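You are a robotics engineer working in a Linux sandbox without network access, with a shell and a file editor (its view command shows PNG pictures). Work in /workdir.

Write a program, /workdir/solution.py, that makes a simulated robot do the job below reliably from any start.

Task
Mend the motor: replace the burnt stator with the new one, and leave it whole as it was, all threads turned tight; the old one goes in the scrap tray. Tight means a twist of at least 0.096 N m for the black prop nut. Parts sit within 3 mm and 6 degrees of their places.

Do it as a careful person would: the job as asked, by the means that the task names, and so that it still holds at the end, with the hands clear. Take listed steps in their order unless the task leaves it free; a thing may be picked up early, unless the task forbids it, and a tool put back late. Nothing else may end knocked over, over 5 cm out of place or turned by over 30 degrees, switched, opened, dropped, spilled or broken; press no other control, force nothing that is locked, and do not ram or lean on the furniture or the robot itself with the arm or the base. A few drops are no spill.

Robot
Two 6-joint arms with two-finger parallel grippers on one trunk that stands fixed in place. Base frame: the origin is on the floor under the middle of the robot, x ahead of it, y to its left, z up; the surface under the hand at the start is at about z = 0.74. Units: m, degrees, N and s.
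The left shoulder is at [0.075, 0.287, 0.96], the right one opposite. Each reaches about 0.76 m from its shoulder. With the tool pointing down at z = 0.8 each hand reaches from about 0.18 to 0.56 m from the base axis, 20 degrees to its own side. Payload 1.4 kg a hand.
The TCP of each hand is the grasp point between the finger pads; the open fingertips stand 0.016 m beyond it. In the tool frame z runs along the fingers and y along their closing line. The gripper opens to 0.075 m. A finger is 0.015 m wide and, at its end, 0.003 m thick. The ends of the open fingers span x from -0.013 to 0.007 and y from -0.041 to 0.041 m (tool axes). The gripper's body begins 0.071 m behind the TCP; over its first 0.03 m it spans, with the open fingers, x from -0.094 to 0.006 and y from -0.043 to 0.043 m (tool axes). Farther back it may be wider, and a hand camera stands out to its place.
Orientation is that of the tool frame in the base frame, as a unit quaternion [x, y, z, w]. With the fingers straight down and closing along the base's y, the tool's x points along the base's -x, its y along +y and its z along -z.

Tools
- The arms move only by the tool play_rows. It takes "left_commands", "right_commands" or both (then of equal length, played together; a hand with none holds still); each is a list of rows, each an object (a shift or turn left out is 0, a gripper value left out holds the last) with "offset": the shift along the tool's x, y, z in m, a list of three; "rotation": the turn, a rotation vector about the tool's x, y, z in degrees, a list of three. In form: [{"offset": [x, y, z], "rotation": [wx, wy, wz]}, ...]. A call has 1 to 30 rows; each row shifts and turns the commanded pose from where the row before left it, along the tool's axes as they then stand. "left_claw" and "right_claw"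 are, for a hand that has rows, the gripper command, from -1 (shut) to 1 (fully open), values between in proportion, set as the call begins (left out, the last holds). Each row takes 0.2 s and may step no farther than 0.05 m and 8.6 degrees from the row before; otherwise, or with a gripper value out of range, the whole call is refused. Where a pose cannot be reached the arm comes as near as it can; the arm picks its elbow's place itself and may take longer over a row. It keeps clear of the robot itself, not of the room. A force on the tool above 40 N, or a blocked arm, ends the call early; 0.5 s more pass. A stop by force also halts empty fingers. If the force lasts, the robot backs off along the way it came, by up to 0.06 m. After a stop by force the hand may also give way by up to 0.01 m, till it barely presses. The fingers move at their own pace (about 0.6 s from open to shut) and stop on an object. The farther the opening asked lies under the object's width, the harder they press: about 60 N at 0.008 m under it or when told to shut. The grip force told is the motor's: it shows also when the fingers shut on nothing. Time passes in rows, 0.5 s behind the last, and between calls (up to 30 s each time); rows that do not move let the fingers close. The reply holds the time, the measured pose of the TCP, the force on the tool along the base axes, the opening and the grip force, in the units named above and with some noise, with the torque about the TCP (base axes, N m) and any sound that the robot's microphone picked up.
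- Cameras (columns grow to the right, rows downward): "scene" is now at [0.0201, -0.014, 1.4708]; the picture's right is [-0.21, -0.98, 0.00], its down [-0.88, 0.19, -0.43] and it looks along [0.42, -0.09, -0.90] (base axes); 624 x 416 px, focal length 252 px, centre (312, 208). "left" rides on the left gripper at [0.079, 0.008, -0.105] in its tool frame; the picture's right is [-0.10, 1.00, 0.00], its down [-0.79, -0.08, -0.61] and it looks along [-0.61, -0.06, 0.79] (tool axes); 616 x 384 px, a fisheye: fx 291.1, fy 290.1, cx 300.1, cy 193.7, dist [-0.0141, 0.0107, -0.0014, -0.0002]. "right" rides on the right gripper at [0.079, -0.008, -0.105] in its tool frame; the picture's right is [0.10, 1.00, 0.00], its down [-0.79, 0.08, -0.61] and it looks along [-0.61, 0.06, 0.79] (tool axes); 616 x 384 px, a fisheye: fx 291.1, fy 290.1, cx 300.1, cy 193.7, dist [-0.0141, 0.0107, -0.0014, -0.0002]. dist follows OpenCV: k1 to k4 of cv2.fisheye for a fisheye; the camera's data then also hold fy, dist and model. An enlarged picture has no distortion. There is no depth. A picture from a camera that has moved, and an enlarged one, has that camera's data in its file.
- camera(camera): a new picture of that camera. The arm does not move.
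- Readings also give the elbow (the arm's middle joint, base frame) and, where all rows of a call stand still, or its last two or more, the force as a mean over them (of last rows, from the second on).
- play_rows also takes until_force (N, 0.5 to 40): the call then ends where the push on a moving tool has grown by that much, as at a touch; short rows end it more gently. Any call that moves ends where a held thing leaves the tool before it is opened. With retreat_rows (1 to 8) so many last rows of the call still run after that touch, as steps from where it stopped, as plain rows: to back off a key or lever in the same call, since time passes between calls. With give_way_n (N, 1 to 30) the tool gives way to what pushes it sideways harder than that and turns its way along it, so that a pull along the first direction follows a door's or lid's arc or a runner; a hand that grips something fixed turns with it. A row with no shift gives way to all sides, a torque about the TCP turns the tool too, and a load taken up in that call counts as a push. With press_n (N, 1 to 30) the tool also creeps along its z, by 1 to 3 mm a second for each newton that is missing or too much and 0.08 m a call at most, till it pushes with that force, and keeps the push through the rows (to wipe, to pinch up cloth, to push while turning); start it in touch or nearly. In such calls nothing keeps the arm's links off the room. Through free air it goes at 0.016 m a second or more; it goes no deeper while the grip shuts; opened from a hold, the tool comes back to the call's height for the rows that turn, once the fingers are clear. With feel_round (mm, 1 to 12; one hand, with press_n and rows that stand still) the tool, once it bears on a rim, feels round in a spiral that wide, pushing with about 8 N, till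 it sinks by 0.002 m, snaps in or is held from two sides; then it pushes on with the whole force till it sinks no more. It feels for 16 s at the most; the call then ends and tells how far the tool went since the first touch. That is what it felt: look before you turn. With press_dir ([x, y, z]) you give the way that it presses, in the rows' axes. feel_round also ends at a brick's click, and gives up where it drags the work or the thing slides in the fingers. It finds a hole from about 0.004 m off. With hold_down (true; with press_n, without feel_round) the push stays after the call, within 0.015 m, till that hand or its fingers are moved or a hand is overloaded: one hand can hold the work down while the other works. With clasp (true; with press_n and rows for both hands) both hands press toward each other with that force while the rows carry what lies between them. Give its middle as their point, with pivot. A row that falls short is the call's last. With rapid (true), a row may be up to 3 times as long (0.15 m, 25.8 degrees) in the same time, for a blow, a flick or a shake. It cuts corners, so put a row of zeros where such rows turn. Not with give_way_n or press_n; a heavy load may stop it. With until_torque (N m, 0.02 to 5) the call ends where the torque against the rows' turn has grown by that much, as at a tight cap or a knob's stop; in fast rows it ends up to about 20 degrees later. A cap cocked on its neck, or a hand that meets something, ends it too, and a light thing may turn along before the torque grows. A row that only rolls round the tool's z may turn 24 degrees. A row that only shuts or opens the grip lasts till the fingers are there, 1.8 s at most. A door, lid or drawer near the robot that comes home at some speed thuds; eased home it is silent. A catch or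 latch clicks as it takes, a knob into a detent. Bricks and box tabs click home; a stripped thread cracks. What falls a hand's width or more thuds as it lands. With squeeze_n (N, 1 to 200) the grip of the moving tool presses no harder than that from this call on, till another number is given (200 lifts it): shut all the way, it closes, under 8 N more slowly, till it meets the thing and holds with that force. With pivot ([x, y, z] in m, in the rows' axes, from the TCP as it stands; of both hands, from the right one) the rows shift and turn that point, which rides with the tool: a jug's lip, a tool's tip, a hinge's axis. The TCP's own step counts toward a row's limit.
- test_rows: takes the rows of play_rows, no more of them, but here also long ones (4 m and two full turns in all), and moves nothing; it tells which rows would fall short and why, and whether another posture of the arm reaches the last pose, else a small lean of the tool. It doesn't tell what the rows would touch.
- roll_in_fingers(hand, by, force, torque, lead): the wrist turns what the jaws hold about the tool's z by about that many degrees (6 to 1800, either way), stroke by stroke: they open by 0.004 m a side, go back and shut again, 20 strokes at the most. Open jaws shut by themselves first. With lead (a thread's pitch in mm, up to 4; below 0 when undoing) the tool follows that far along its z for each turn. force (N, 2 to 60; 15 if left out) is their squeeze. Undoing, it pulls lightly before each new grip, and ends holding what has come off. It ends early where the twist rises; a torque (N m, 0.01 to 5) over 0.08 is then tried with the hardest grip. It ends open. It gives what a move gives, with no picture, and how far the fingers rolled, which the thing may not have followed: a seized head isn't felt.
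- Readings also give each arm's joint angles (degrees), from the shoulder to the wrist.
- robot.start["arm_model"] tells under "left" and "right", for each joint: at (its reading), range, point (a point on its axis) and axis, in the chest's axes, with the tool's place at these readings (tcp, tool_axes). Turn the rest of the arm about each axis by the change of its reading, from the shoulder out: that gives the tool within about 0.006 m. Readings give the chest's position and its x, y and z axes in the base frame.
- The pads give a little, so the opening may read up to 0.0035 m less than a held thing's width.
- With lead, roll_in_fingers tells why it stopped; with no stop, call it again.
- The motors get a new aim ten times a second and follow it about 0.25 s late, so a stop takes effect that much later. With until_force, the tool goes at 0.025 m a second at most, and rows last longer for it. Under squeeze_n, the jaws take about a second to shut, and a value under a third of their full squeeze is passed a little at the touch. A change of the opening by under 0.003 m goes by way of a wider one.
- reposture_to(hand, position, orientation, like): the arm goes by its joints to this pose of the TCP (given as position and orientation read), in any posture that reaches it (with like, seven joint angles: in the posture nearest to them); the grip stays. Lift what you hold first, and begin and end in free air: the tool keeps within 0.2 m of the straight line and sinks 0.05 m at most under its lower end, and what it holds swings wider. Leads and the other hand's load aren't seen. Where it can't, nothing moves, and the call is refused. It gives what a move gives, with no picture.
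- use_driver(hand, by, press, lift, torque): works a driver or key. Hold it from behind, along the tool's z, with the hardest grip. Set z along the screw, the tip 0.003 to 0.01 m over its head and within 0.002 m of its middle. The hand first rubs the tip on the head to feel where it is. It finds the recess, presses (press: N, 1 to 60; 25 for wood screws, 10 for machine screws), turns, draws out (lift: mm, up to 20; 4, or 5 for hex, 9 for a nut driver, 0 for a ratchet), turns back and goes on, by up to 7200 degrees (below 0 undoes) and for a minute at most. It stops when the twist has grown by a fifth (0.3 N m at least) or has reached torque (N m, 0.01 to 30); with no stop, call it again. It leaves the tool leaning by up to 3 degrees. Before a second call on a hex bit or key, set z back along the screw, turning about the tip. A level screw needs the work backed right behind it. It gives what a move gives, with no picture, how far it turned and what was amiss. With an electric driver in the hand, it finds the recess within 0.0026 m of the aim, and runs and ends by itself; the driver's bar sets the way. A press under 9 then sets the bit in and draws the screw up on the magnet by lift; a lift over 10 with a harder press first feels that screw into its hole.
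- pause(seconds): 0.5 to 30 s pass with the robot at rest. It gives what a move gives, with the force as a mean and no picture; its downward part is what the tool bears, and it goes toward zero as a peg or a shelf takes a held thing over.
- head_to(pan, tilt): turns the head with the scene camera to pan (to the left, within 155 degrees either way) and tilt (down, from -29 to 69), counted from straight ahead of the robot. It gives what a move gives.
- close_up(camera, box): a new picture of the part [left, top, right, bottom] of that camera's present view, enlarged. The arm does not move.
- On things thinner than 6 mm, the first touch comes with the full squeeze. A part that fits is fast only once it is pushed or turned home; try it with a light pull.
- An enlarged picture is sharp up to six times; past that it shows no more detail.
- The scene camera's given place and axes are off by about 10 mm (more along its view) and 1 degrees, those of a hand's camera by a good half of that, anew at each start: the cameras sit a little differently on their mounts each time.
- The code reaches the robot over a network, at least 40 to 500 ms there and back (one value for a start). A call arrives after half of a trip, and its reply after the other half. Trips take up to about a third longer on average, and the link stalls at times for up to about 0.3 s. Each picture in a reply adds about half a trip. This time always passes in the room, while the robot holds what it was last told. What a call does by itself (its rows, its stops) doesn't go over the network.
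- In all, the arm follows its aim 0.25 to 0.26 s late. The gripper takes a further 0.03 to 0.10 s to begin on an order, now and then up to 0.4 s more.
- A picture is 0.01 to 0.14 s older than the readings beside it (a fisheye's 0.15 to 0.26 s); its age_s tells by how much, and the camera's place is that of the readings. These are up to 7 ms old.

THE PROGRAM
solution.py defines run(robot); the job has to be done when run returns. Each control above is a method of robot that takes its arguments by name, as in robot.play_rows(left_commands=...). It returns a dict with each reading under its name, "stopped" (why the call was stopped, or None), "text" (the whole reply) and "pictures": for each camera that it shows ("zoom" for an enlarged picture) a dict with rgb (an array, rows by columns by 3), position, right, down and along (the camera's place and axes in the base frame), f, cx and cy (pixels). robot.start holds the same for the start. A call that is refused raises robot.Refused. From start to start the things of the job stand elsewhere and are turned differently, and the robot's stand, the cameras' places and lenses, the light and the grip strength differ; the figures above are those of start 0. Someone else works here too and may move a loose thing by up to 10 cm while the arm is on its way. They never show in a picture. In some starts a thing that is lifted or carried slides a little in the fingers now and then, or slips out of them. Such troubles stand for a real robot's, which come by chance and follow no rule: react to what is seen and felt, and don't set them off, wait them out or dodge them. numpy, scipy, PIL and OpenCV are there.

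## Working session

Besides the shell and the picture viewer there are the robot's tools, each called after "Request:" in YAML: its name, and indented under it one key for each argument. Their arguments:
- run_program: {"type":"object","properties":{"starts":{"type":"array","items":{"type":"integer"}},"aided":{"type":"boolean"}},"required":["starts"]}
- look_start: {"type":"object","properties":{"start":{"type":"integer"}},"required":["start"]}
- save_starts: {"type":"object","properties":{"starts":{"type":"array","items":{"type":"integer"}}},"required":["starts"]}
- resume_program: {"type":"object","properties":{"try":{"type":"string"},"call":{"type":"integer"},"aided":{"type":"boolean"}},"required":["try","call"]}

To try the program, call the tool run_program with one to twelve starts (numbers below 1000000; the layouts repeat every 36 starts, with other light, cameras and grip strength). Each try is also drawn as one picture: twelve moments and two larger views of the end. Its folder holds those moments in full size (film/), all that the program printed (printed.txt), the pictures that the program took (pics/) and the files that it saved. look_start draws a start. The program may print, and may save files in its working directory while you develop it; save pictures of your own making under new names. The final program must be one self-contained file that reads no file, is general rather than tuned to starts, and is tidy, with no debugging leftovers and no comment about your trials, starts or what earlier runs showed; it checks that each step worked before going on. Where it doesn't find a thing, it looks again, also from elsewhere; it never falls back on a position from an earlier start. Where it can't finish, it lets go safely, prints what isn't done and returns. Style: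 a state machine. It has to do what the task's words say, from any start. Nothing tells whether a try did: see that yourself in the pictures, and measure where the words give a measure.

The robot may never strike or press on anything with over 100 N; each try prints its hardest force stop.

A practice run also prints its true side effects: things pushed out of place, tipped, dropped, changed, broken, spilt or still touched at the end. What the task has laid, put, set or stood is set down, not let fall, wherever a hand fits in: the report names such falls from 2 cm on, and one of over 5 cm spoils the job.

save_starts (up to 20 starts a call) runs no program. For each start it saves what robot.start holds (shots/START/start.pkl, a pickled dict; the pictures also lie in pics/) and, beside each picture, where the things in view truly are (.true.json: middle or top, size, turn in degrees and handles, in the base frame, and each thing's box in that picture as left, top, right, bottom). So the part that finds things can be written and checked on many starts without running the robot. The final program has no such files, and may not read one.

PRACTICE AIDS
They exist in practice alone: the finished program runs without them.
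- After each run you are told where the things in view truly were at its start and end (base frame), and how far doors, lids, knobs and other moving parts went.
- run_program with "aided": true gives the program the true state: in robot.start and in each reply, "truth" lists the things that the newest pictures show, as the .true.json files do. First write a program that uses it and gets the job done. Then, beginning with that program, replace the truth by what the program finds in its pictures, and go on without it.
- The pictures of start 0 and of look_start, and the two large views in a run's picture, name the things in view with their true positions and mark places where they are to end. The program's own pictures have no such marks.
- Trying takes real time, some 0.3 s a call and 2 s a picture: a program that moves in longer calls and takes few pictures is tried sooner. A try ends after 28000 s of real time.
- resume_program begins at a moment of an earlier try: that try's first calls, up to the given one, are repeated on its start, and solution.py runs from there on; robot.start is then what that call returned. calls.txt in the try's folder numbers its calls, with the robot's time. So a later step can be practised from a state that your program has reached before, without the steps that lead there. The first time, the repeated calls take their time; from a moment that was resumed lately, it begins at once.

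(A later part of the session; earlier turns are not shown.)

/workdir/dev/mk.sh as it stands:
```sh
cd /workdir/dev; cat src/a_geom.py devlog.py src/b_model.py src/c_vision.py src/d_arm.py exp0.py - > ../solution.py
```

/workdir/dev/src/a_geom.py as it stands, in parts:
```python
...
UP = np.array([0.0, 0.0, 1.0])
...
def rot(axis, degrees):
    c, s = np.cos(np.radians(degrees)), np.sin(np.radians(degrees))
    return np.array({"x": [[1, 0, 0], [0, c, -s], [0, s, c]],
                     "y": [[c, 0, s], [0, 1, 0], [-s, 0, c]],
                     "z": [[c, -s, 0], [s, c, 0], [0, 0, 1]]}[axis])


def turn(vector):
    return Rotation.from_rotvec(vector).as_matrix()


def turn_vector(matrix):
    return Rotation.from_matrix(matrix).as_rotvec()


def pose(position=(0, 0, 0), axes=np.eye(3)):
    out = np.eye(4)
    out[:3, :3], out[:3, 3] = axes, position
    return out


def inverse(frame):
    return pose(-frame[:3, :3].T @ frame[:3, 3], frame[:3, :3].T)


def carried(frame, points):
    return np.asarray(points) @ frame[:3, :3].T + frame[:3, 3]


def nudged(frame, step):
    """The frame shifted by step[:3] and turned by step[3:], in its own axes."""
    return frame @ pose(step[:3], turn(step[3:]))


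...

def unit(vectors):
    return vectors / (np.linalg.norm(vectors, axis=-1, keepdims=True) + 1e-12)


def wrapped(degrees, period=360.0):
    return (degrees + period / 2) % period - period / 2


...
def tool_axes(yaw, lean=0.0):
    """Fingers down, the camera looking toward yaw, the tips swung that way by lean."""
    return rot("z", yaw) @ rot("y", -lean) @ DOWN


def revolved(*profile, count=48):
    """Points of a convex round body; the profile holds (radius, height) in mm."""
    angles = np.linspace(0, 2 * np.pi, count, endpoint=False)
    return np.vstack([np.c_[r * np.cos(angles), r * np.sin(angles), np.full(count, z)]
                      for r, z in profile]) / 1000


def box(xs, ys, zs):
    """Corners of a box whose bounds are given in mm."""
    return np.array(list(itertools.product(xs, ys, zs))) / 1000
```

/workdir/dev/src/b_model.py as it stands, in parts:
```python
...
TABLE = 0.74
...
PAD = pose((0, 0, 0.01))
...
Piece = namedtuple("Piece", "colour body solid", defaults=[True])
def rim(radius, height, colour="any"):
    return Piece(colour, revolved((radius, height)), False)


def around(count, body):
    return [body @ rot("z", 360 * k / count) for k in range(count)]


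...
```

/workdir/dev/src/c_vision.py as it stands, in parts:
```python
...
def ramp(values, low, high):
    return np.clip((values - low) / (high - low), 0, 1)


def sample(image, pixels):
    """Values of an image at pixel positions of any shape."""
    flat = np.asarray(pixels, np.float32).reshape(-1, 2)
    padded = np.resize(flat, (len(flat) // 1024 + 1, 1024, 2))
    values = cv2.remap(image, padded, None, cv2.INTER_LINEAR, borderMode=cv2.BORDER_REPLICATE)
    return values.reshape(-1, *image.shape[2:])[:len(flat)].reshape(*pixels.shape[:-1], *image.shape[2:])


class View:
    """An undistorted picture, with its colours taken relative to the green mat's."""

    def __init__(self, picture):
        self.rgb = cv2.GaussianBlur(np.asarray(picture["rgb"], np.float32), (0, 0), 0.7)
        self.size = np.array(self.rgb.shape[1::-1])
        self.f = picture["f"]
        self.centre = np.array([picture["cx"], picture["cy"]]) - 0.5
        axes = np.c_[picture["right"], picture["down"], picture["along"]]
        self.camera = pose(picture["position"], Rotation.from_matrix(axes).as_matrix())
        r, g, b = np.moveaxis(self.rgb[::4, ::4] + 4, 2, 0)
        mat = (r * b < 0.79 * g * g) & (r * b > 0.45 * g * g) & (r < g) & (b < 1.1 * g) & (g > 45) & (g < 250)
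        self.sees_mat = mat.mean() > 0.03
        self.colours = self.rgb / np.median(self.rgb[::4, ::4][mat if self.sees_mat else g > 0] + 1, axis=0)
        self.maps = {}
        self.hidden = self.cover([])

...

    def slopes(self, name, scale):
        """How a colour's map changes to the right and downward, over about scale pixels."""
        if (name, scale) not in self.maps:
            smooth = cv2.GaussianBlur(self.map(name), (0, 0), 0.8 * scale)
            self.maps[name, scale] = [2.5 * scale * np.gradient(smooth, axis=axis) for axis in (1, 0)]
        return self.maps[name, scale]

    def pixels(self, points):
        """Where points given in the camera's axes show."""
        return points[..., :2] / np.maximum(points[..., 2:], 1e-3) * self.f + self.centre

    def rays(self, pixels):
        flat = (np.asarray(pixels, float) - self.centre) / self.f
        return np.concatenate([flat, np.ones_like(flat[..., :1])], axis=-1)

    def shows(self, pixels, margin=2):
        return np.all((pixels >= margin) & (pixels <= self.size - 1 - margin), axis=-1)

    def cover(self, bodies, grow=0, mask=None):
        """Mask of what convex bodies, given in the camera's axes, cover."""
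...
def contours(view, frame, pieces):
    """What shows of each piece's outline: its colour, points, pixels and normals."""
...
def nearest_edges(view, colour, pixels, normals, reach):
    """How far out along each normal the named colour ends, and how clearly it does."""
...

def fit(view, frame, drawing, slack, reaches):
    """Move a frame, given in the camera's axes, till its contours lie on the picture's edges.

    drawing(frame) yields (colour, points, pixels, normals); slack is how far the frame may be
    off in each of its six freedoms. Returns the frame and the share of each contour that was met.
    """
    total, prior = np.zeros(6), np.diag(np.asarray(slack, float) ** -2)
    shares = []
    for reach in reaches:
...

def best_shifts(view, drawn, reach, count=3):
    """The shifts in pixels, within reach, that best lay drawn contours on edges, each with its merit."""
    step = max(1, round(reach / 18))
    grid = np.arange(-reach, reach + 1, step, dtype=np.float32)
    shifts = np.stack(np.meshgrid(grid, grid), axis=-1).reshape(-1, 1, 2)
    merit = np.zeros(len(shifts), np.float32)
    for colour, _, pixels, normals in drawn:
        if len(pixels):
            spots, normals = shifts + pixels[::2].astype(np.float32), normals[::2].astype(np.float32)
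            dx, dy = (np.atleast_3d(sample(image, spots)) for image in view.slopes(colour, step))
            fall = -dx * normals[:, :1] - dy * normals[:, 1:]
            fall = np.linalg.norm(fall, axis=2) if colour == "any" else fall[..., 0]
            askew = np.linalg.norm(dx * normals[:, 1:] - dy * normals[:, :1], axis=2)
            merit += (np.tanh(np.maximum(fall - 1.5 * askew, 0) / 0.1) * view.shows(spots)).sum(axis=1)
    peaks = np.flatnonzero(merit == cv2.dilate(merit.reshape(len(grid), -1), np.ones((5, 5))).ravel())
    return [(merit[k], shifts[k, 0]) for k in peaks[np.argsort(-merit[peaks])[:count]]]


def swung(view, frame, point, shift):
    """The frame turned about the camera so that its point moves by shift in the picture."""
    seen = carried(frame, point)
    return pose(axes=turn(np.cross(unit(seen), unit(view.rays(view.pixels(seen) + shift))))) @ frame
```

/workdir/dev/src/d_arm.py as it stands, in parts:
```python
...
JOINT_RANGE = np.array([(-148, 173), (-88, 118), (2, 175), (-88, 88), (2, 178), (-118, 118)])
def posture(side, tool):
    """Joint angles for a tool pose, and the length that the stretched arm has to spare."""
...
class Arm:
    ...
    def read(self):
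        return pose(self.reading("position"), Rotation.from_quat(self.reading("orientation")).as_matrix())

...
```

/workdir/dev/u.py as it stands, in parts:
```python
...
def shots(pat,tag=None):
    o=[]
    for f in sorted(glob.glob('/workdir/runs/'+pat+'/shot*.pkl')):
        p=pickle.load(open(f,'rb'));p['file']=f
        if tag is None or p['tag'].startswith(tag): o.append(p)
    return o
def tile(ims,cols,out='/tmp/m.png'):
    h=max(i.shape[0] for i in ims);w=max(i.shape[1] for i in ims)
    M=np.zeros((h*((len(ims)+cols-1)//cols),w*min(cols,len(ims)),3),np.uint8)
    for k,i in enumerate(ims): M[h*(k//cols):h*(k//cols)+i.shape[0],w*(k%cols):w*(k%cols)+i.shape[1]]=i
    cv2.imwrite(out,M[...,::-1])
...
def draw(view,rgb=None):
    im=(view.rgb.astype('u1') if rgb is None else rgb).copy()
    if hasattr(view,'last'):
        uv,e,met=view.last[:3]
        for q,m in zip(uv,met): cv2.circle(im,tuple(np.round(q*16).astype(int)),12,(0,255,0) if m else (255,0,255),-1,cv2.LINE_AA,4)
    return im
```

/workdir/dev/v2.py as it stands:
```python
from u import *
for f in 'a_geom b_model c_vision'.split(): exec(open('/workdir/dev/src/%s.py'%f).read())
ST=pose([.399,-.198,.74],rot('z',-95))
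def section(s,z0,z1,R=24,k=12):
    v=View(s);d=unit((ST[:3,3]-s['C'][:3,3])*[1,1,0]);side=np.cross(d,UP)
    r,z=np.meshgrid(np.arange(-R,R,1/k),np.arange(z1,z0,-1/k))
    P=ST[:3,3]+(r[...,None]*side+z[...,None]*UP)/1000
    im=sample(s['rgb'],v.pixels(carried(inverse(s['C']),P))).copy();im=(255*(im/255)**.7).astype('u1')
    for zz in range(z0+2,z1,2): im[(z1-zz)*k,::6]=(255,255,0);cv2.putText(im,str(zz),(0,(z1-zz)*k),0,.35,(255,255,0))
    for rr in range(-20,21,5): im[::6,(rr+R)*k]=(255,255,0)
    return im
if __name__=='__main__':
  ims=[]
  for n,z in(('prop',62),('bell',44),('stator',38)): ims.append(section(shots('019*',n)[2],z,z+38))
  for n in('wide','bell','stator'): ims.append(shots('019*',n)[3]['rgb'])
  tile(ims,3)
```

View /tmp/m.png

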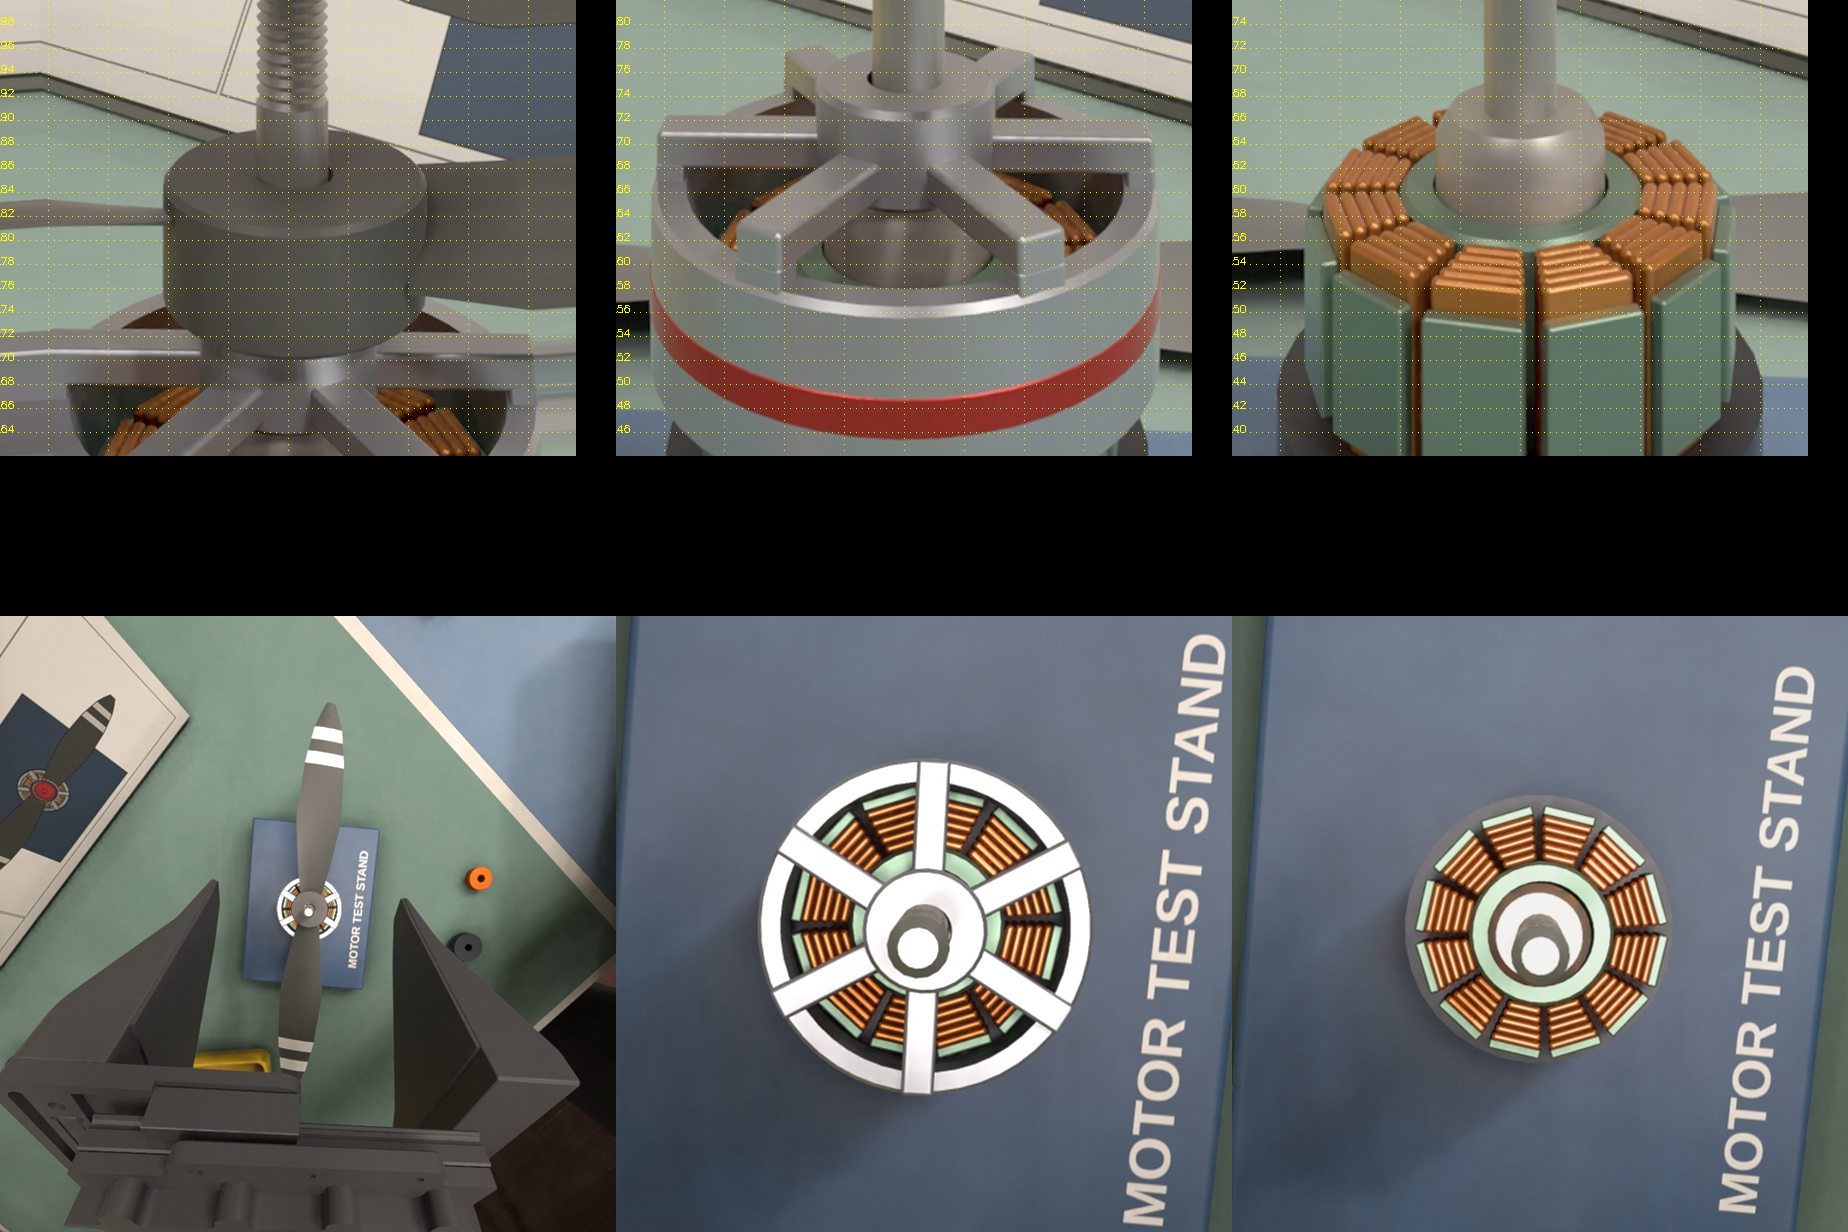

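```bash
cd /workdir/dev; cat > v3.py <<'E'
from v2 import *
from scipy.optimize import least_squares
def bell(p): return [Piece('any',revolved((p['sr'],22),(p['sr'],p['sz']),(p['st'],62))),rim(p['hole'],22),rim(p['hub'],22),Piece(None,revolved((7.3,14),(7.3,22))),
  *(Piece('any',s) for s in around(6,box((6,p['sl']),(-p['sw'],p['sw']),(p['s0'],p['s1'])))),rim(p['in'],p['zt']),Piece('any',revolved((p['R'],p['z0']),(p['R'],p['z1'])),False),Piece(None,revolved((21.2,8.3),(21.2,13))),Piece('red',revolved((21,p['b0']),(21,8)))]
pb=dict(sr=3,sz=60,st=1.8,hole=3.3,hub=7,sl=20.6,sw=1.9,s0=14,s1=16.8,zt=13,R=21,z0=0.2,z1=12.5,b0=5.2);pb['in']=18.3
def stator(p): return [Piece('any',revolved((3,22),(3,68),(1.8,70))),Piece('any',revolved((p['pr'],15),(p['pr'],p['pz']),(p['pt'],p['ph']))),
  Piece('any',revolved((p['ring'],p['rz']))),Piece('orange',np.vstack(around(12,box((p['wr'],),(-p['ww'],p['ww']),(12.5,p['wz']))))),Piece('any',np.vstack(around(12,box((p['tr'],),(-p['tw'],p['tw']),(p['t0'],p['t1']))))),Piece('dark',revolved((p['fr'],p['f0']),(p['fr'],46)))]
ps=dict(pr=7,pz=19,pt=5.5,ph=22,ring=10,rz=15,wr=16,ww=3.6,wz=15.7,tr=17.5,tw=3.8,t0=1,t1=12.5,fr=20,f0=40)
RS=(11,25,40,55,70,85,100,108,115)
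def blade(p): return np.array([(r,p['a%d'%r],5+p['b%d'%r]) for r in RS]+[(r,-p['c%d'%r],5-p['d%d'%r]) for r in RS])/1000
def prop(p): return [Piece('any',revolved((3,10),(3,38),(1.8,40))),Piece('any',revolved((p['top'],10))),*(Piece('any',b) for b in around(2,blade(p))),Piece('any',revolved((p['R'],p['z0']),(p['R'],9.5)))]
pp=dict(top=10.5,R=11,z0=.3)
for r,y,z in zip(RS,(6,9,12,12.5,11.5,9.5,7,5,2.5),(3,3,3,3,2.5,2,1,.7,.3)): pp.update({'a%d'%r:y,'c%d'%r:y,'b%d'%r:z,'d%d'%r:z})
ims=[]
for tags,model,p0,seat,per in((['bell'],bell,pb,.054,60),(['stator'],stator,ps,.046,30),(['prop','wide'],prop,pp,.076,0)):
    S=sum([shots('019*',t) for t in tags],[]);V=[View(s) for s in S];p=dict(p0)
    for v,s in zip(V,S): v.hidden=v.cover(s['hand'],4)
    fr=lambda s,yaw:inverse(s['C'])@ST@pose((0,0,seat),rot('z',yaw))
    yaw=max(np.arange(0,per,2) if per else [-1],key=lambda y:sum(best_shifts(v,contours(v,fr(s,y),model(p)),6)[0][0] for v,s in zip(V,S)))
    F0=[fr(s,yaw) for s in S];x=np.r_[list(p.values()),np.zeros(6*len(S))];n=len(p);sc=np.array([.0005]*3+[.003,.003,.02])
    def get(x): return model(dict(zip(p,x[:n]))),[nudged(F,x[n+6*i:n+6*i+6]*sc) for i,F in enumerate(F0)]
    for reach in(8,5,3,2):
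        P,Fs=get(x);E=[];idx=[k for k,q in enumerate(P) if q.colour]
        for i,v in enumerate(V):
            for k,(c,X,uv,nn) in zip(idx,contours(v,Fs[i],P)):
                ok=v.shows(uv);uv,nn=uv[ok],nn[ok]
                if len(uv): g,st=nearest_edges(v,c,uv,nn,reach);E.append((i,k,uv+g[:,None]*nn,nn,ramp(st,.04,.15)))
        def res(x):
            P,Fs=get(x)
            return np.concatenate([w*((e*nn).sum(1)-(nn@V[i].pixels(carried(Fs[i],P[k].body)).T).max(1)) for i,k,e,nn,w in E]+[np.tile(x[n:],9)*.5,(x[:n]-list(p0.values()))*.5])
        x=least_squares(res,x,loss='cauchy',f_scale=max(reach/4,.6),max_nfev=12).x
    print(yaw,{k:round(float(a),2) for k,a in zip(p,x)});P,Fs=get(x)
    for i in((0,1,4) if per else (0,5,6)):
        fit(V[i],Fs[i],lambda F:contours(V[i],F,P),[1e-6]*6,(2,));ims.append(draw(V[i]))
tile(ims,3)
E
rm -f /tmp/m.png; time python3 v3.py
```

```text
2 {'sr': 2.99, 'sz': 59.86, 'st': 1.8, 'hole': 3.31, 'hub': 7.14, 'sl': 20.53, 'sw': 1.87, 's0': 15.02, 's1': 17.76, 'zt': 13.9, 'R': 20.98, 'z0': 0.32, 'z1': 13.52, 'b0': 4.99, 'in': 18.15}
22 {'pr': 7.36, 'pz': 17.38, 'pt': 6.08, 'ph': 20.84, 'ring': 10.04, 'rz': 14.43, 'wr': 15.87, 'ww': 2.94, 'wz': 14.59, 'tr': 17.48, 'tw': 3.23, 't0': 0.9, 't1': 12.54, 'fr': 20.85, 'f0': 40.34}
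-1 {'top': 10.63, 'R': 10.96, 'z0': 0.11, 'a11': 6.0, 'c11': 6.77, 'b11': 3.0, 'd11': 1.97, 'a25': 9.28, 'c25': 9.0, 'b25': 3.54, 'd25': 1.95, 'a40': 11.34, 'c40': 11.7, 'b40': 3.45, 'd40': 1.86, 'a55': 12.61, 'c55': 12.66, 'b55': 3.13, 'd55': 1.81, 'a70': 11.72, 'c70': 12.19, 'b70': 2.52, 'd70': 0.91, 'a85': 10.58, 'c85': 9.41, 'b85': 2.22, 'd85': 1.2, 'a100': 7.79, 'c100': 8.47, 'b100': 1.5, 'd100': 0.24, 'a108': 4.76, 'c108': 4.95, 'b108': 1.14, 'd108': 0.26, 'a115': 2.68, 'c115': 2.37, 'b115': 1.25, 'd115': -0.14}
real	0m20.549s
user	0m31.270s
sys	0m0.371s
```

View /tmp/m.png

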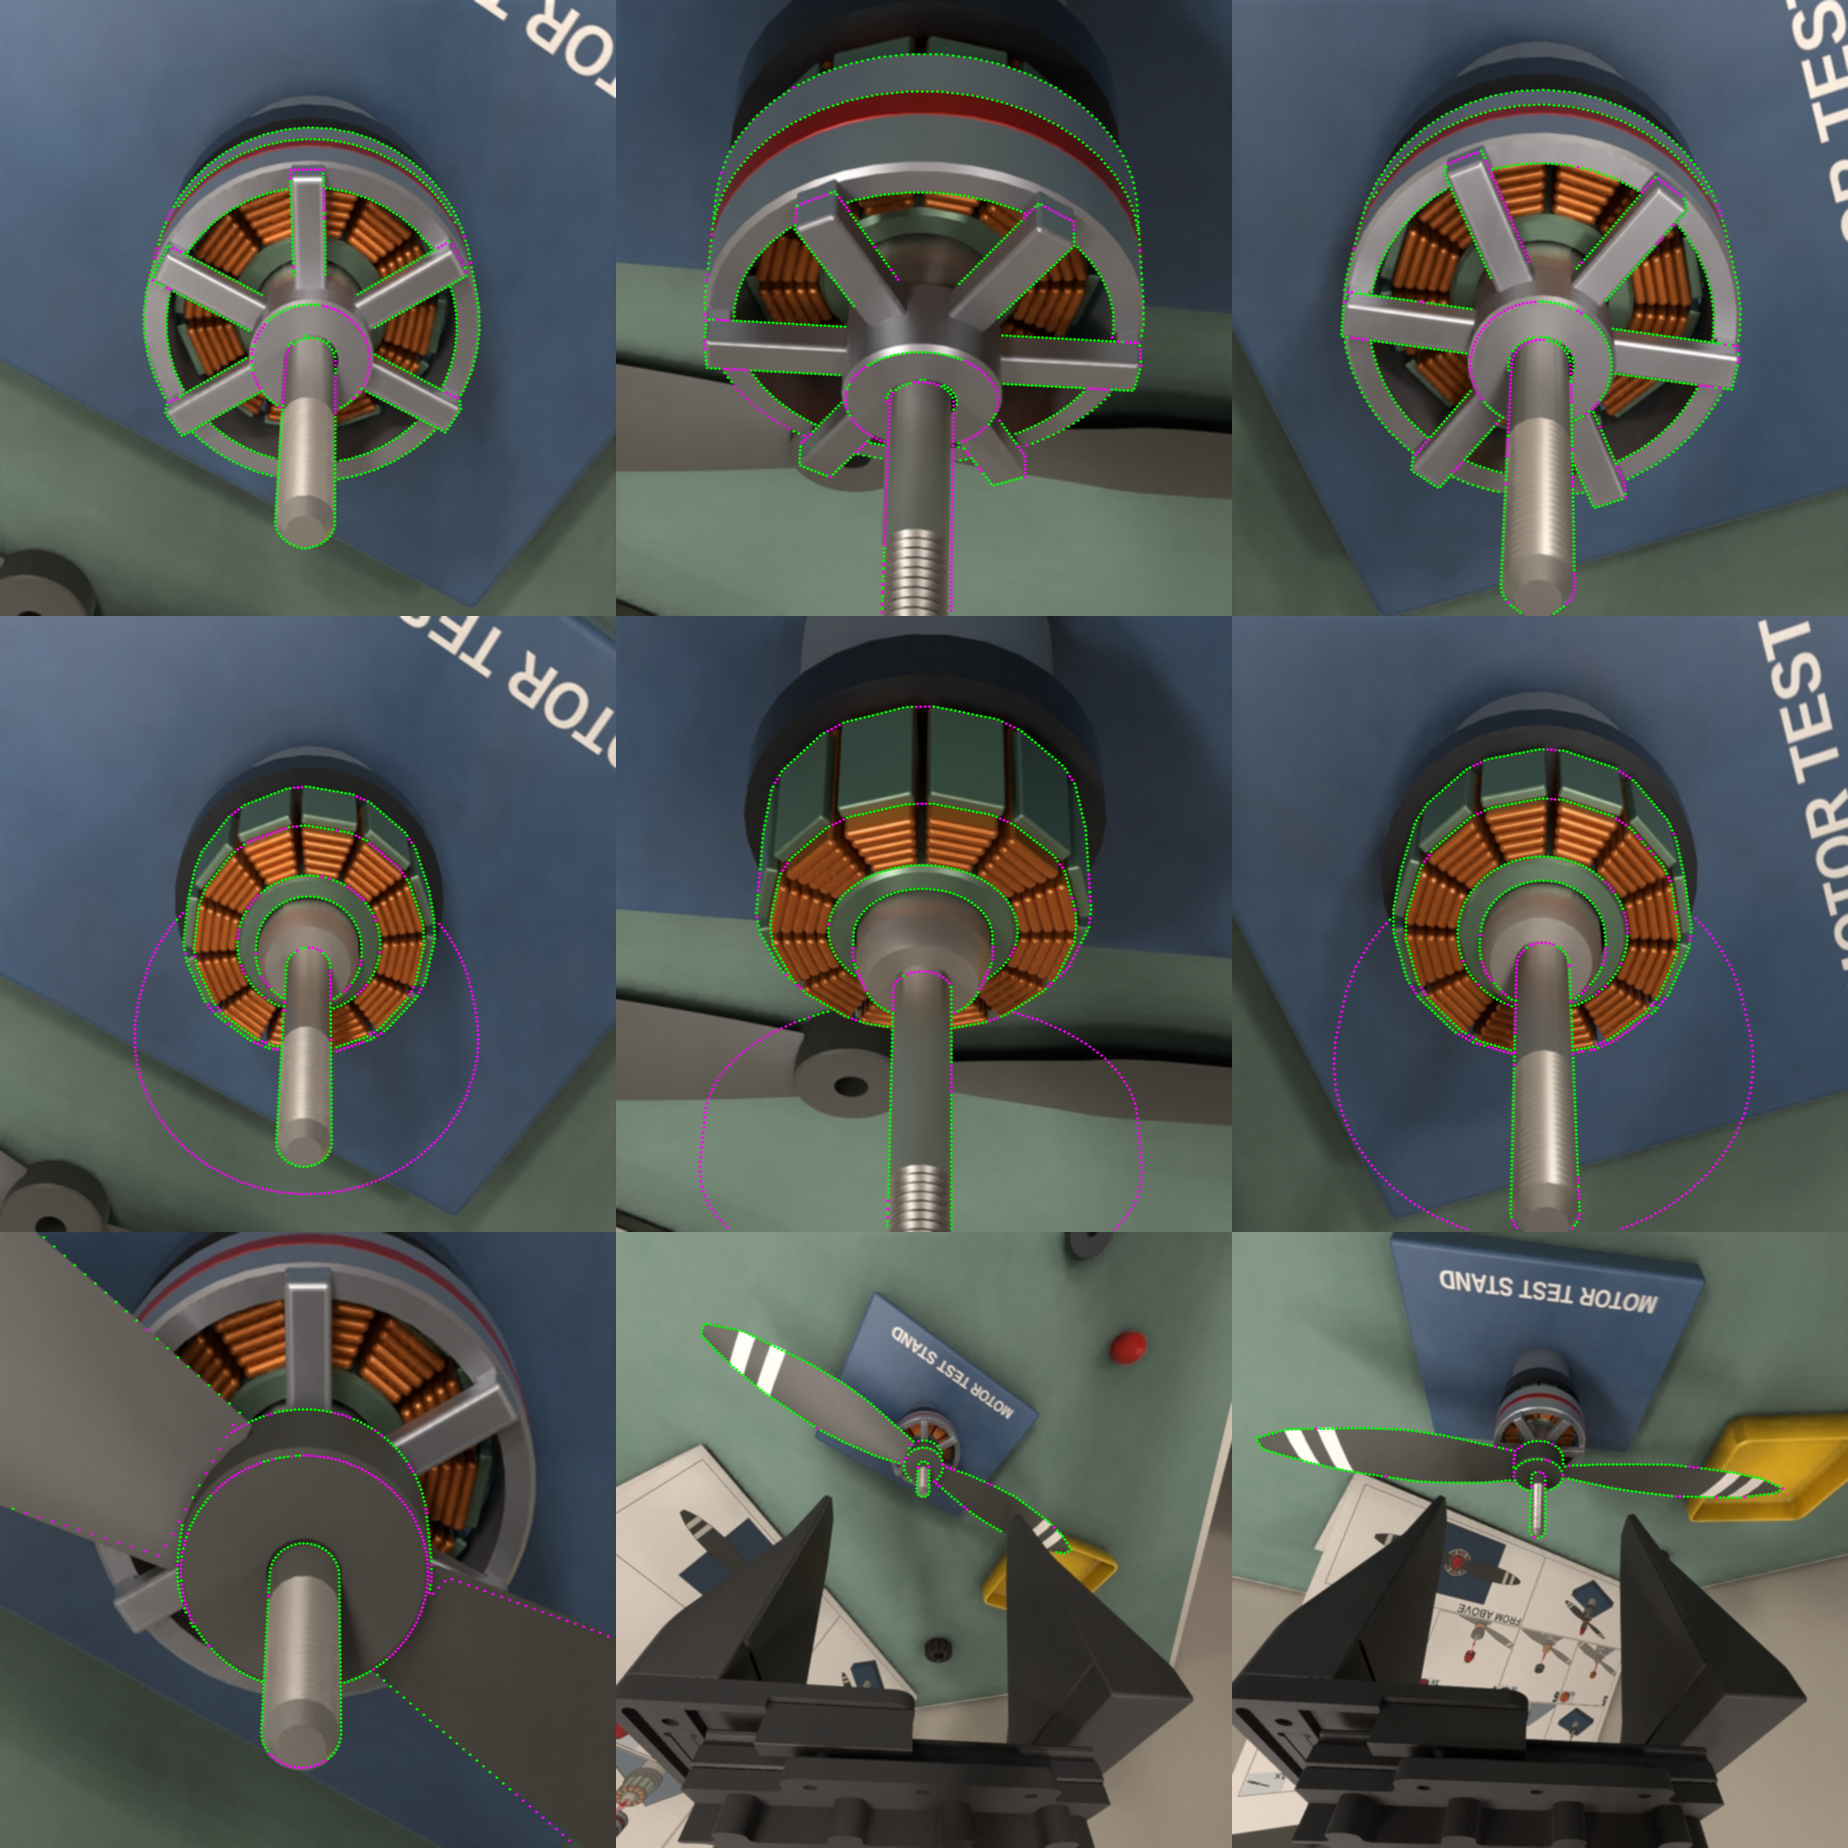

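```bash
cd /workdir/dev; cp -r src src_old; python3 - <<'E'
s=open('src/b_model.py').read()
s=s[:s.index("BLADE = ")]+'''def unmarked(pieces):
    """The same pieces, there only to hide what lies behind them."""
    return [piece._replace(colour=None) for piece in pieces]


def rounded(corner, half_length, half_width):
    return np.vstack([corner + spot for spot in box((-half_length, half_length), (-half_width, half_width), (0,))])


BLADE = np.array([point for r, half, high, low in (
    (11, 6.3, 8, 3), (25, 9.1, 8.5, 3), (40, 11.5, 8.5, 3.1), (55, 12.6, 8.1, 3.3), (70, 12, 7.6, 3.8),
    (85, 10.2, 7.1, 4.1), (100, 8, 6.5, 4.7), (115, 2.5, 6.1, 5.1)) for point in ((r, half, high), (r, -half, low))]) / 1000
SPINNER = [Piece("red", revolved((9, 0), (9, 9), (6.9, 15), (1.6, 20)))]
NUT = [Piece("dark", revolved((11.6, 3), (11.6, 12)))]
COLLAR = [rim(3.3, 9), Piece("orange", revolved((9, 0), (9.5, 0.5), (9.5, 8.5), (9, 9)))]
PROPELLER = [rim(3.3, 10), Piece("any", revolved((10.6, 10))),
             *(Piece("any", blade) for blade in around(2, BLADE)), Piece("any", revolved((11, 0.2), (11, 9.5)))]
BELL = [rim(3.3, 22), rim(7.15, 22), Piece(None, revolved((7.4, 14), (7.4, 22))),
        *(Piece("any", spoke) for spoke in around(6, box((6, 20.5), (-1.87, 1.87), (15, 17.8)))),
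        rim(18.15, 13.9), Piece("any", revolved((21, 0.3), (21, 13.5)), False),
        Piece(None, revolved((21, 8.3), (21, 13.5))), Piece("red", revolved((21, 5), (21, 8))),
        Piece(None, revolved((21, 0), (21, 5)))]
WINDINGS = np.vstack(around(12, box((15.9,), (-3, 3), (12.5, 14.7))))
TEETH = np.vstack(around(12, box((17.5,), (-3.3, 3.3), (0.9, 12.5))))
NEW_STATOR = [rim(7.35, 14.7), Piece("any", revolved((10, 14.5))), Piece("orange", WINDINGS), Piece("any", TEETH)]
BURNT_STATOR = [rim(7.35, 14.7), Piece("any", revolved((10, 14.5))), Piece("dark", np.vstack([WINDINGS, TEETH]))]
TRAY = [Piece("yellow", rounded(revolved((5, 0), (8, 21), (7.5, 24), count=16), 40, 40))]
BASE = [Piece(None, revolved((20, 39), (20, 46))), Piece(None, revolved((15, 16), (15, 40))),
        Piece("blue", rounded(revolved((2, 14), (1.85, 14.8), (1.4, 15.4), (0.8, 15.85), (0, 16), count=8), 63, 48))]
POST = Piece("any", revolved((7, 46), (7, 64.5), (5.7, 67.5)))
POST_TOP, SHAFT_TOP = 0.0675, 0.116
TRAY_FLOOR = 0.004
THREAD_PITCH, THREAD_LENGTH = 0.001, 0.006


def shaft(start):
    return Piece("any", revolved((3, min(1000 * start, 114)), (3, 114), (1.8, 116)))


class Thing:
    """A thing of the job. Lengths are given in mm; its frame lies in the middle of its underside.

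    period: the turn after which it looks the same, 0 if it is round. seat: its height on the stand.
    width and foot: how wide it is where the fingers take it, and how far up that begins.
    gates: its heights at which its bore meets the end of the shaft or of the post.
    """

    def __init__(self, name, pieces, colour, size, period=0, seat=0, width=0, foot=0, gates=(116,)):
        self.name, self.pieces, self.colour, self.period = name, pieces, colour, period
        self.size, self.gates = np.array(size) / 1000, np.array(gates) / 1000
        self.seat, self.width, self.foot = seat / 1000, (width or size[1]) / 1000, foot / 1000
        self.points = lattice(self.size)
        self.frame = None
        self.home = 0.0

    def turns(self, frame, step=7.5):
        """The frame, turned through all the looks that the thing has."""
        return [turned(frame, wrapped(yaw, self.period or 360)) for yaw in np.arange(0, self.period or 1, step)]
'''
open('src/b_model.py','w').write(s)

s=open('src/a_geom.py').read()
s=s.replace('''def unit(''','''def turned(frame, degrees, axis="z"):
    return frame @ pose(axes=rot(axis, degrees))


def distance(first, second):
    """How far apart two frames are, seen from above."""
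    return np.linalg.norm(first[:2, 3] - second[:2, 3])


def unit(''')
s+='''

def lattice(size, spacing=0.007):
    """Points that fill a box which stands on the origin."""
    ticks = [np.linspace(-side / 2, side / 2, int(side / spacing) + 2) for side in size]
    return np.array(list(itertools.product(*ticks))) + size[2] / 2 * UP
'''
open('src/a_geom.py','w').write(s)

s=open('src/c_vision.py').read()
a=s.index("    def __init__(self, picture)");b=s.index("    def slopes(")
s=s[:a]+'''    def __init__(self, picture, green=None):
        self.rgb = cv2.GaussianBlur(np.asarray(picture["rgb"], np.float32), (0, 0), 0.7)
        self.size = np.array(self.rgb.shape[1::-1])
        self.f = picture["f"]
        self.centre = np.array([picture["cx"], picture["cy"]]) - 0.5
        self.camera = camera_pose(picture)
        self.green = mat_colour(self.rgb[::4, ::4]) if green is None else green
        self.colours = self.rgb / self.green
        self.maps = {}
        self.hidden = self.cover([])
        self.picture = picture  #DEV

    def map(self, name):
        """An image that is high where the picture has the named colour."""
        if name not in self.maps:
            r, g, b = np.moveaxis(self.colours, 2, 0)
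            light = (r + g + b) / 3
            self.maps[name] = {
                "mat": lambda: ramp(np.hypot(r + b - 2 * g, 0.8 * (r - b)) / (light + 0.05), 0.30, 0.12),
                "grey": lambda: (1 - self.map("mat")) / 2,
                "black": lambda: 0.75 - light,
                "blue": lambda: 2 * np.maximum(b - np.maximum(g, 0.9 * r), 0),
                "red": lambda: np.maximum(r - 1.4 * g - 2 * np.maximum(g - b, 0), 0),
                "orange": lambda: np.maximum(np.minimum(r - 1.5 * g, 2.5 * (g - b)), 0),
                "yellow": lambda: np.maximum(g - 1.3 * b - np.maximum(r - 1.9 * g, 0), 0),
                "dark": lambda: -np.minimum(light, 1.2),
                "any": lambda: self.colours * 0.6,
            }[name]().astype(np.float32)
        return self.maps[name]

'''+s[b:]
s=s.replace('''class View:''','''def camera_pose(picture):
    return pose(picture["position"], turn(turn_vector(np.c_[picture["right"], picture["down"], picture["along"]])))


def mat_colour(rgb):
    r, g, b = np.moveaxis(rgb + 4, 2, 0)
    mat = (r * b < 0.79 * g * g) & (r * b > 0.45 * g * g) & (r < g) & (b < 1.1 * g) & (g > 45) & (g < 250)
    return np.median(rgb[mat if mat.mean() > 0.01 else g > 0] + 1, axis=0)


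class View:''')
a=s.index("def fit(");b=s.index("def best_shifts(")
s=s[:a]+'''def fit(view, frame, drawing, slack, reaches, shift=(0, 0)):
    """Move a frame, given in the camera's axes, till its contours lie on the picture's edges.

    drawing(frame) yields the contours; slack is how far the frame may be off in each of its six
    freedoms, and shift is a first move in pixels. Returns the frame and the share of points met.
    """
    spread = np.diag(np.square(slack))
    ray = view.rays(view.pixels(frame[:3, 3]) + shift)
    across = np.c_[np.eye(2), -ray[:2]]
    rows = np.c_[across @ frame[:3, :3], np.zeros((2, 3))]
    total = -spread @ rows.T @ np.linalg.solve(rows @ spread @ rows.T, across @ frame[:3, 3])
    frame, prior = nudged(frame, total), np.linalg.inv(spread)
    for reach in reaches:
        found = []
        for colour, points, pixels, normals in drawing(frame):
            keep = view.shows(pixels)
            if keep.any():
                points, pixels, normals = points[keep], pixels[keep], normals[keep]
                gaps, strength = nearest_edges(view, colour, pixels, normals, reach)
                found.append((points, pixels + gaps[:, None] * normals, normals, ramp(strength, 0.03, 0.13)))
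        if not found:
            return frame, 0.0
        points, edges, normals, trust = (np.concatenate(column) for column in zip(*found))
        for scale in np.maximum(np.array([1.0, 0.5, 0.3, 0.2]) * reach, 0.6):
            seen = carried(frame, points)
            gaps = ((edges - view.pixels(seen)) * normals).sum(axis=1)
            slope = np.c_[normals, -(normals * seen[:, :2]).sum(axis=1) / seen[:, 2]]
            slope = slope * view.f / seen[:, 2:] @ frame[:3, :3]
            rows = np.c_[slope, np.cross(points, slope)]
            weighted = rows.T * (trust / (1 + (gaps / scale) ** 2) ** 2) / 4
            step = np.linalg.solve(weighted @ rows + prior, weighted @ gaps - prior @ total)
            frame, total = nudged(frame, step), total + step
    met = (np.abs(gaps) < 1.5) & (trust > 0.3)
    view.last = (view.pixels(carried(frame, points)), edges, met)  #DEV
    return frame, met.sum() / max(len(met), 24)


'''+s[b:]
s=s[:s.index("def swung(")]+'''def locate(view, pieces, guesses, reach, slack):
    """The pose, within reach of one of the guesses, at which pieces best fit a view, and how well."""
    def drawing(frame):
        return contours(view, frame, pieces)

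    starts = []
    for guess in guesses:
        frame = inverse(view.camera) @ guess
        pixels = max(reach * view.f / max(frame[2, 3], 0.05), 2)
        starts += [(merit, shift, frame) for merit, shift in best_shifts(view, drawing(frame), pixels)]
    starts.sort(key=lambda start: -start[0])
    frame, share = max((fit(view, frame, drawing, slack, (10, 5, 3, 2), shift) for _, shift, frame in starts[:3]),
                       key=lambda result: result[1])
    fit(view, frame, drawing, [1e-6] * 6, (2,))  #DEV
    return view.camera @ frame, share


def coloured(view, thing, frame):
    """The share of a thing's picture that has its colour."""
    inside = view.cover([carried(inverse(view.camera) @ frame, piece.body) for piece in thing.pieces]) > view.hidden
    return (view.map(thing.colour)[inside] > 0.15).sum() / max(inside.sum(), 1)


CELL = 0.0025
FIELD = np.stack(np.meshgrid(np.arange(0.1, 0.85, CELL), np.arange(-0.55, 0.55, CELL), [TABLE], indexing="ij"), -1)[:, :, 0]


def from_above(view, image, height=0.0):
    """An image of a view laid out over the table's cells; 0 where the view doesn't show them."""
    pixels = view.pixels(carried(inverse(view.camera), FIELD + height * UP))
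    return sample(np.float32(image) * (view.hidden == 0), pixels) * view.shows(pixels)


def footprint(thing, yaw, margin=0.0):
    """A filter over the cells that a thing covers, with a margin round it."""
    half = thing.size[:2] / 2 + margin
    ticks = np.arange(-int(np.hypot(*half) / CELL), int(np.hypot(*half) / CELL) + 1) * CELL
    spots = np.abs(np.stack(np.meshgrid(ticks, ticks, indexing="ij"), -1) @ rot("z", yaw)[:2, :2]) / half
    return np.float32((spots.max(axis=2) if thing.period >= 90 else np.linalg.norm(spots, axis=2)) <= 1)


def likely_places(view, thing, count=3):
    """Poses at which a patch of a thing's colour and shape lies on the mat, the likeliest first."""
    height = min(thing.size[2], 0.012)
    patch = from_above(view, ramp(view.map(thing.colour), 0.1, 0.3), height)
    mat = from_above(view, view.map("mat"), height)
    yaws = np.arange(0, thing.period, 5) if thing.period >= 90 else [0]
    scores = []
    for yaw in yaws:
        inside, near, far = (footprint(thing, yaw, margin) for margin in (0, 0.007, 0.02))
        ring = (cv2.filter2D(mat, -1, far) - cv2.filter2D(mat, -1, near)) / (far.sum() - near.sum())
        scores.append(cv2.filter2D(patch, -1, inside) / inside.sum() * ramp(ring, 0.15, 0.9))
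    score, best = np.max(scores, axis=0), np.argmax(scores, axis=0)
    for _ in range(count):
        cell = np.unravel_index(score.argmax(), score.shape)
        if score[cell] < 0.1:
            return
        log("likely", thing.name, FIELD[cell][:2], yaws[best[cell]], round(float(score[cell]), 2))  #DEV
        yield pose(FIELD[cell], rot("z", yaws[best[cell]]))
        score[np.linalg.norm(FIELD - FIELD[cell], axis=2) < max(thing.size[0] / 2, 0.03)] = 0
'''
open('src/c_vision.py','w').write(s)
E
cat > v4.py <<'E'
from u import *
import time
def log(*a): print('  ',*a)
for f in 'a_geom b_model c_vision d_arm'.split(): exec(open('/workdir/dev/src/%s.py'%f).read())
T=[Thing('stand',BASE,'blue',(130,100,16),180),Thing('tray',TRAY,'yellow',(96,96,24),90),Thing('new',NEW_STATOR,'orange',(35,35,16),30)]
ims=[]
for s in shots('006_*','map'):
    v=View(s);im=s['rgb'].copy();o=[]
    log=lambda *a:o.append(a[-1])
    for t in T:
        t0=time.time();o.append(t.name)
        L=list(likely_places(v,t))
        if L:
            F,q=locate(v,t.pieces,[L[0]],.015,[.02,.02,.015,.015,.015,.1]);im=draw(v,im);o+=['q%.2f c%.2f'%(q,coloured(v,t,F)),(F[:3,3]*1000).round()]
    print(s['file'].split('/')[-2][4:],*o);ims.append(im)
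    ims.append(cv2.resize((from_above(v,v.map('mat'))[::-1,::-1,None]*[255,255,255]).astype('u1'),(610,416)))
tile([cv2.resize(i,None,fx=.75,fy=.75,interpolation=cv2.INTER_AREA) for i in ims],4)
for lean in (0,10,20,30,40,45,50):
    o=[]
    for z in (.757,.80,.86,.89):
        for r in np.arange(.8,.3,-.002):
            a,sp=posture('right',pose((.06+r,-.3,z),tool_axes(0,lean))@inverse(PAD))
            if sp>0.001 and np.all((a>JOINT_RANGE[:,0])&(a<JOINT_RANGE[:,1])): break
        o.append('%.3f (J3 %d J4 %d sp %d)'%(r,a[2],a[3],sp*1000))
    print(lean,*o)
E
rm -f /tmp/m.png; python3 v4.py
```

```text
start0 stand 0.68 0.47 0.3 q0.85 c0.73 [332. -78. 740.] tray 1.0 0.49 0.41 q1.00 c0.99 [532. 141. 736.] new 0.31 q0.93 c0.27 [457.  22. 737.]
start10 stand 0.65 0.34 0.3 q0.88 c0.70 [ 394. -179.  741.] tray 1.0 0.45 0.45 q1.00 c0.99 [495.  11. 731.] new
start12 stand 0.59 0.51 0.49 q0.89 c0.68 [437.  29. 743.] tray 1.0 0.47 0.4 q1.00 c0.99 [607. 192. 734.] new 0.11 q0.82 c0.13 [683.  30. 738.]
start15 stand 0.71 0.35 0.29 q0.65 c0.76 [ 383. -235.  744.] tray 0.99 0.44 0.42 q1.00 c0.96 [580.  54. 729.] new 0.17 q0.88 c0.18 [431. -25. 738.]
start17 stand 0.7 0.47 0.34 q0.91 c0.74 [ 524. -216.  739.] tray 1.0 0.44 0.43 q1.00 c0.98 [601. -57. 728.] new 0.12 q0.84 c0.14 [ 395. -156.  738.]
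start22 stand 0.73 0.33 0.31 q0.64 c0.76 [487. -62. 740.] tray 1.0 0.47 0.41 q1.00 c0.99 [631. 183. 732.] new 0.35 q0.94 c0.30 [391.  59. 738.]
start25 stand 0.68 0.44 0.35 q0.68 c0.73 [407.  65. 732.] tray 0.72 0.39 0.38 q0.77 c0.87 [225. 184. 729.] new
start33 stand 0.74 0.32 0.28 q0.64 c0.77 [ 451. -110.  730.] tray 0.99 0.47 0.43 q0.94 c0.95 [666.  57. 726.] new 0.24 q0.82 c0.20 [697. -54. 738.]
start34 stand 0.68 0.38 0.35 q0.66 c0.70 [ 436. -196.  748.] tray 1.0 0.46 0.41 q1.00 c0.99 [583.  63. 741.] new 0.27 q0.91 c0.26 [427. -27. 738.]
start6 stand 0.64 0.45 0.34 q0.91 c0.69 [ 466. -198.  746.] tray 1.0 0.49 0.48 q1.00 c1.00 [604. -32. 740.] new 0.28 q0.92 c0.24 [517.  53. 738.]
0 0.488 (J3 24 J4 76 sp 2) 0.482 (J3 24 J4 80 sp 2) 0.466 (J3 27 J4 86 sp 3) 0.452 (J3 32 J4 87 sp 7)
10 0.532 (J3 23 J4 67 sp 1) 0.526 (J3 23 J4 72 sp 1) 0.510 (J3 25 J4 77 sp 2) 0.500 (J3 24 J4 81 sp 2)
20 0.576 (J3 24 J4 55 sp 2) 0.570 (J3 25 J4 60 sp 2) 0.556 (J3 24 J4 67 sp 2) 0.546 (J3 23 J4 71 sp 1)
30 0.620 (J3 23 J4 45 sp 2) 0.616 (J3 21 J4 50 sp 1) 0.602 (J3 24 J4 56 sp 2) 0.592 (J3 25 J4 59 sp 2)
40 0.662 (J3 21 J4 34 sp 1) 0.658 (J3 23 J4 37 sp 1) 0.648 (J3 21 J4 45 sp 1) 0.640 (J3 21 J4 49 sp 1)
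45 0.680 (J3 24 J4 26 sp 2) 0.678 (J3 23 J4 31 sp 1) 0.668 (J3 25 J4 37 sp 2) 0.662 (J3 21 J4 42 sp 1)
50 0.698 (J3 22 J4 20 sp 1) 0.696 (J3 25 J4 24 sp 2) 0.688 (J3 25 J4 30 sp 2) 0.682 (J3 24 J4 34 sp 2)
```

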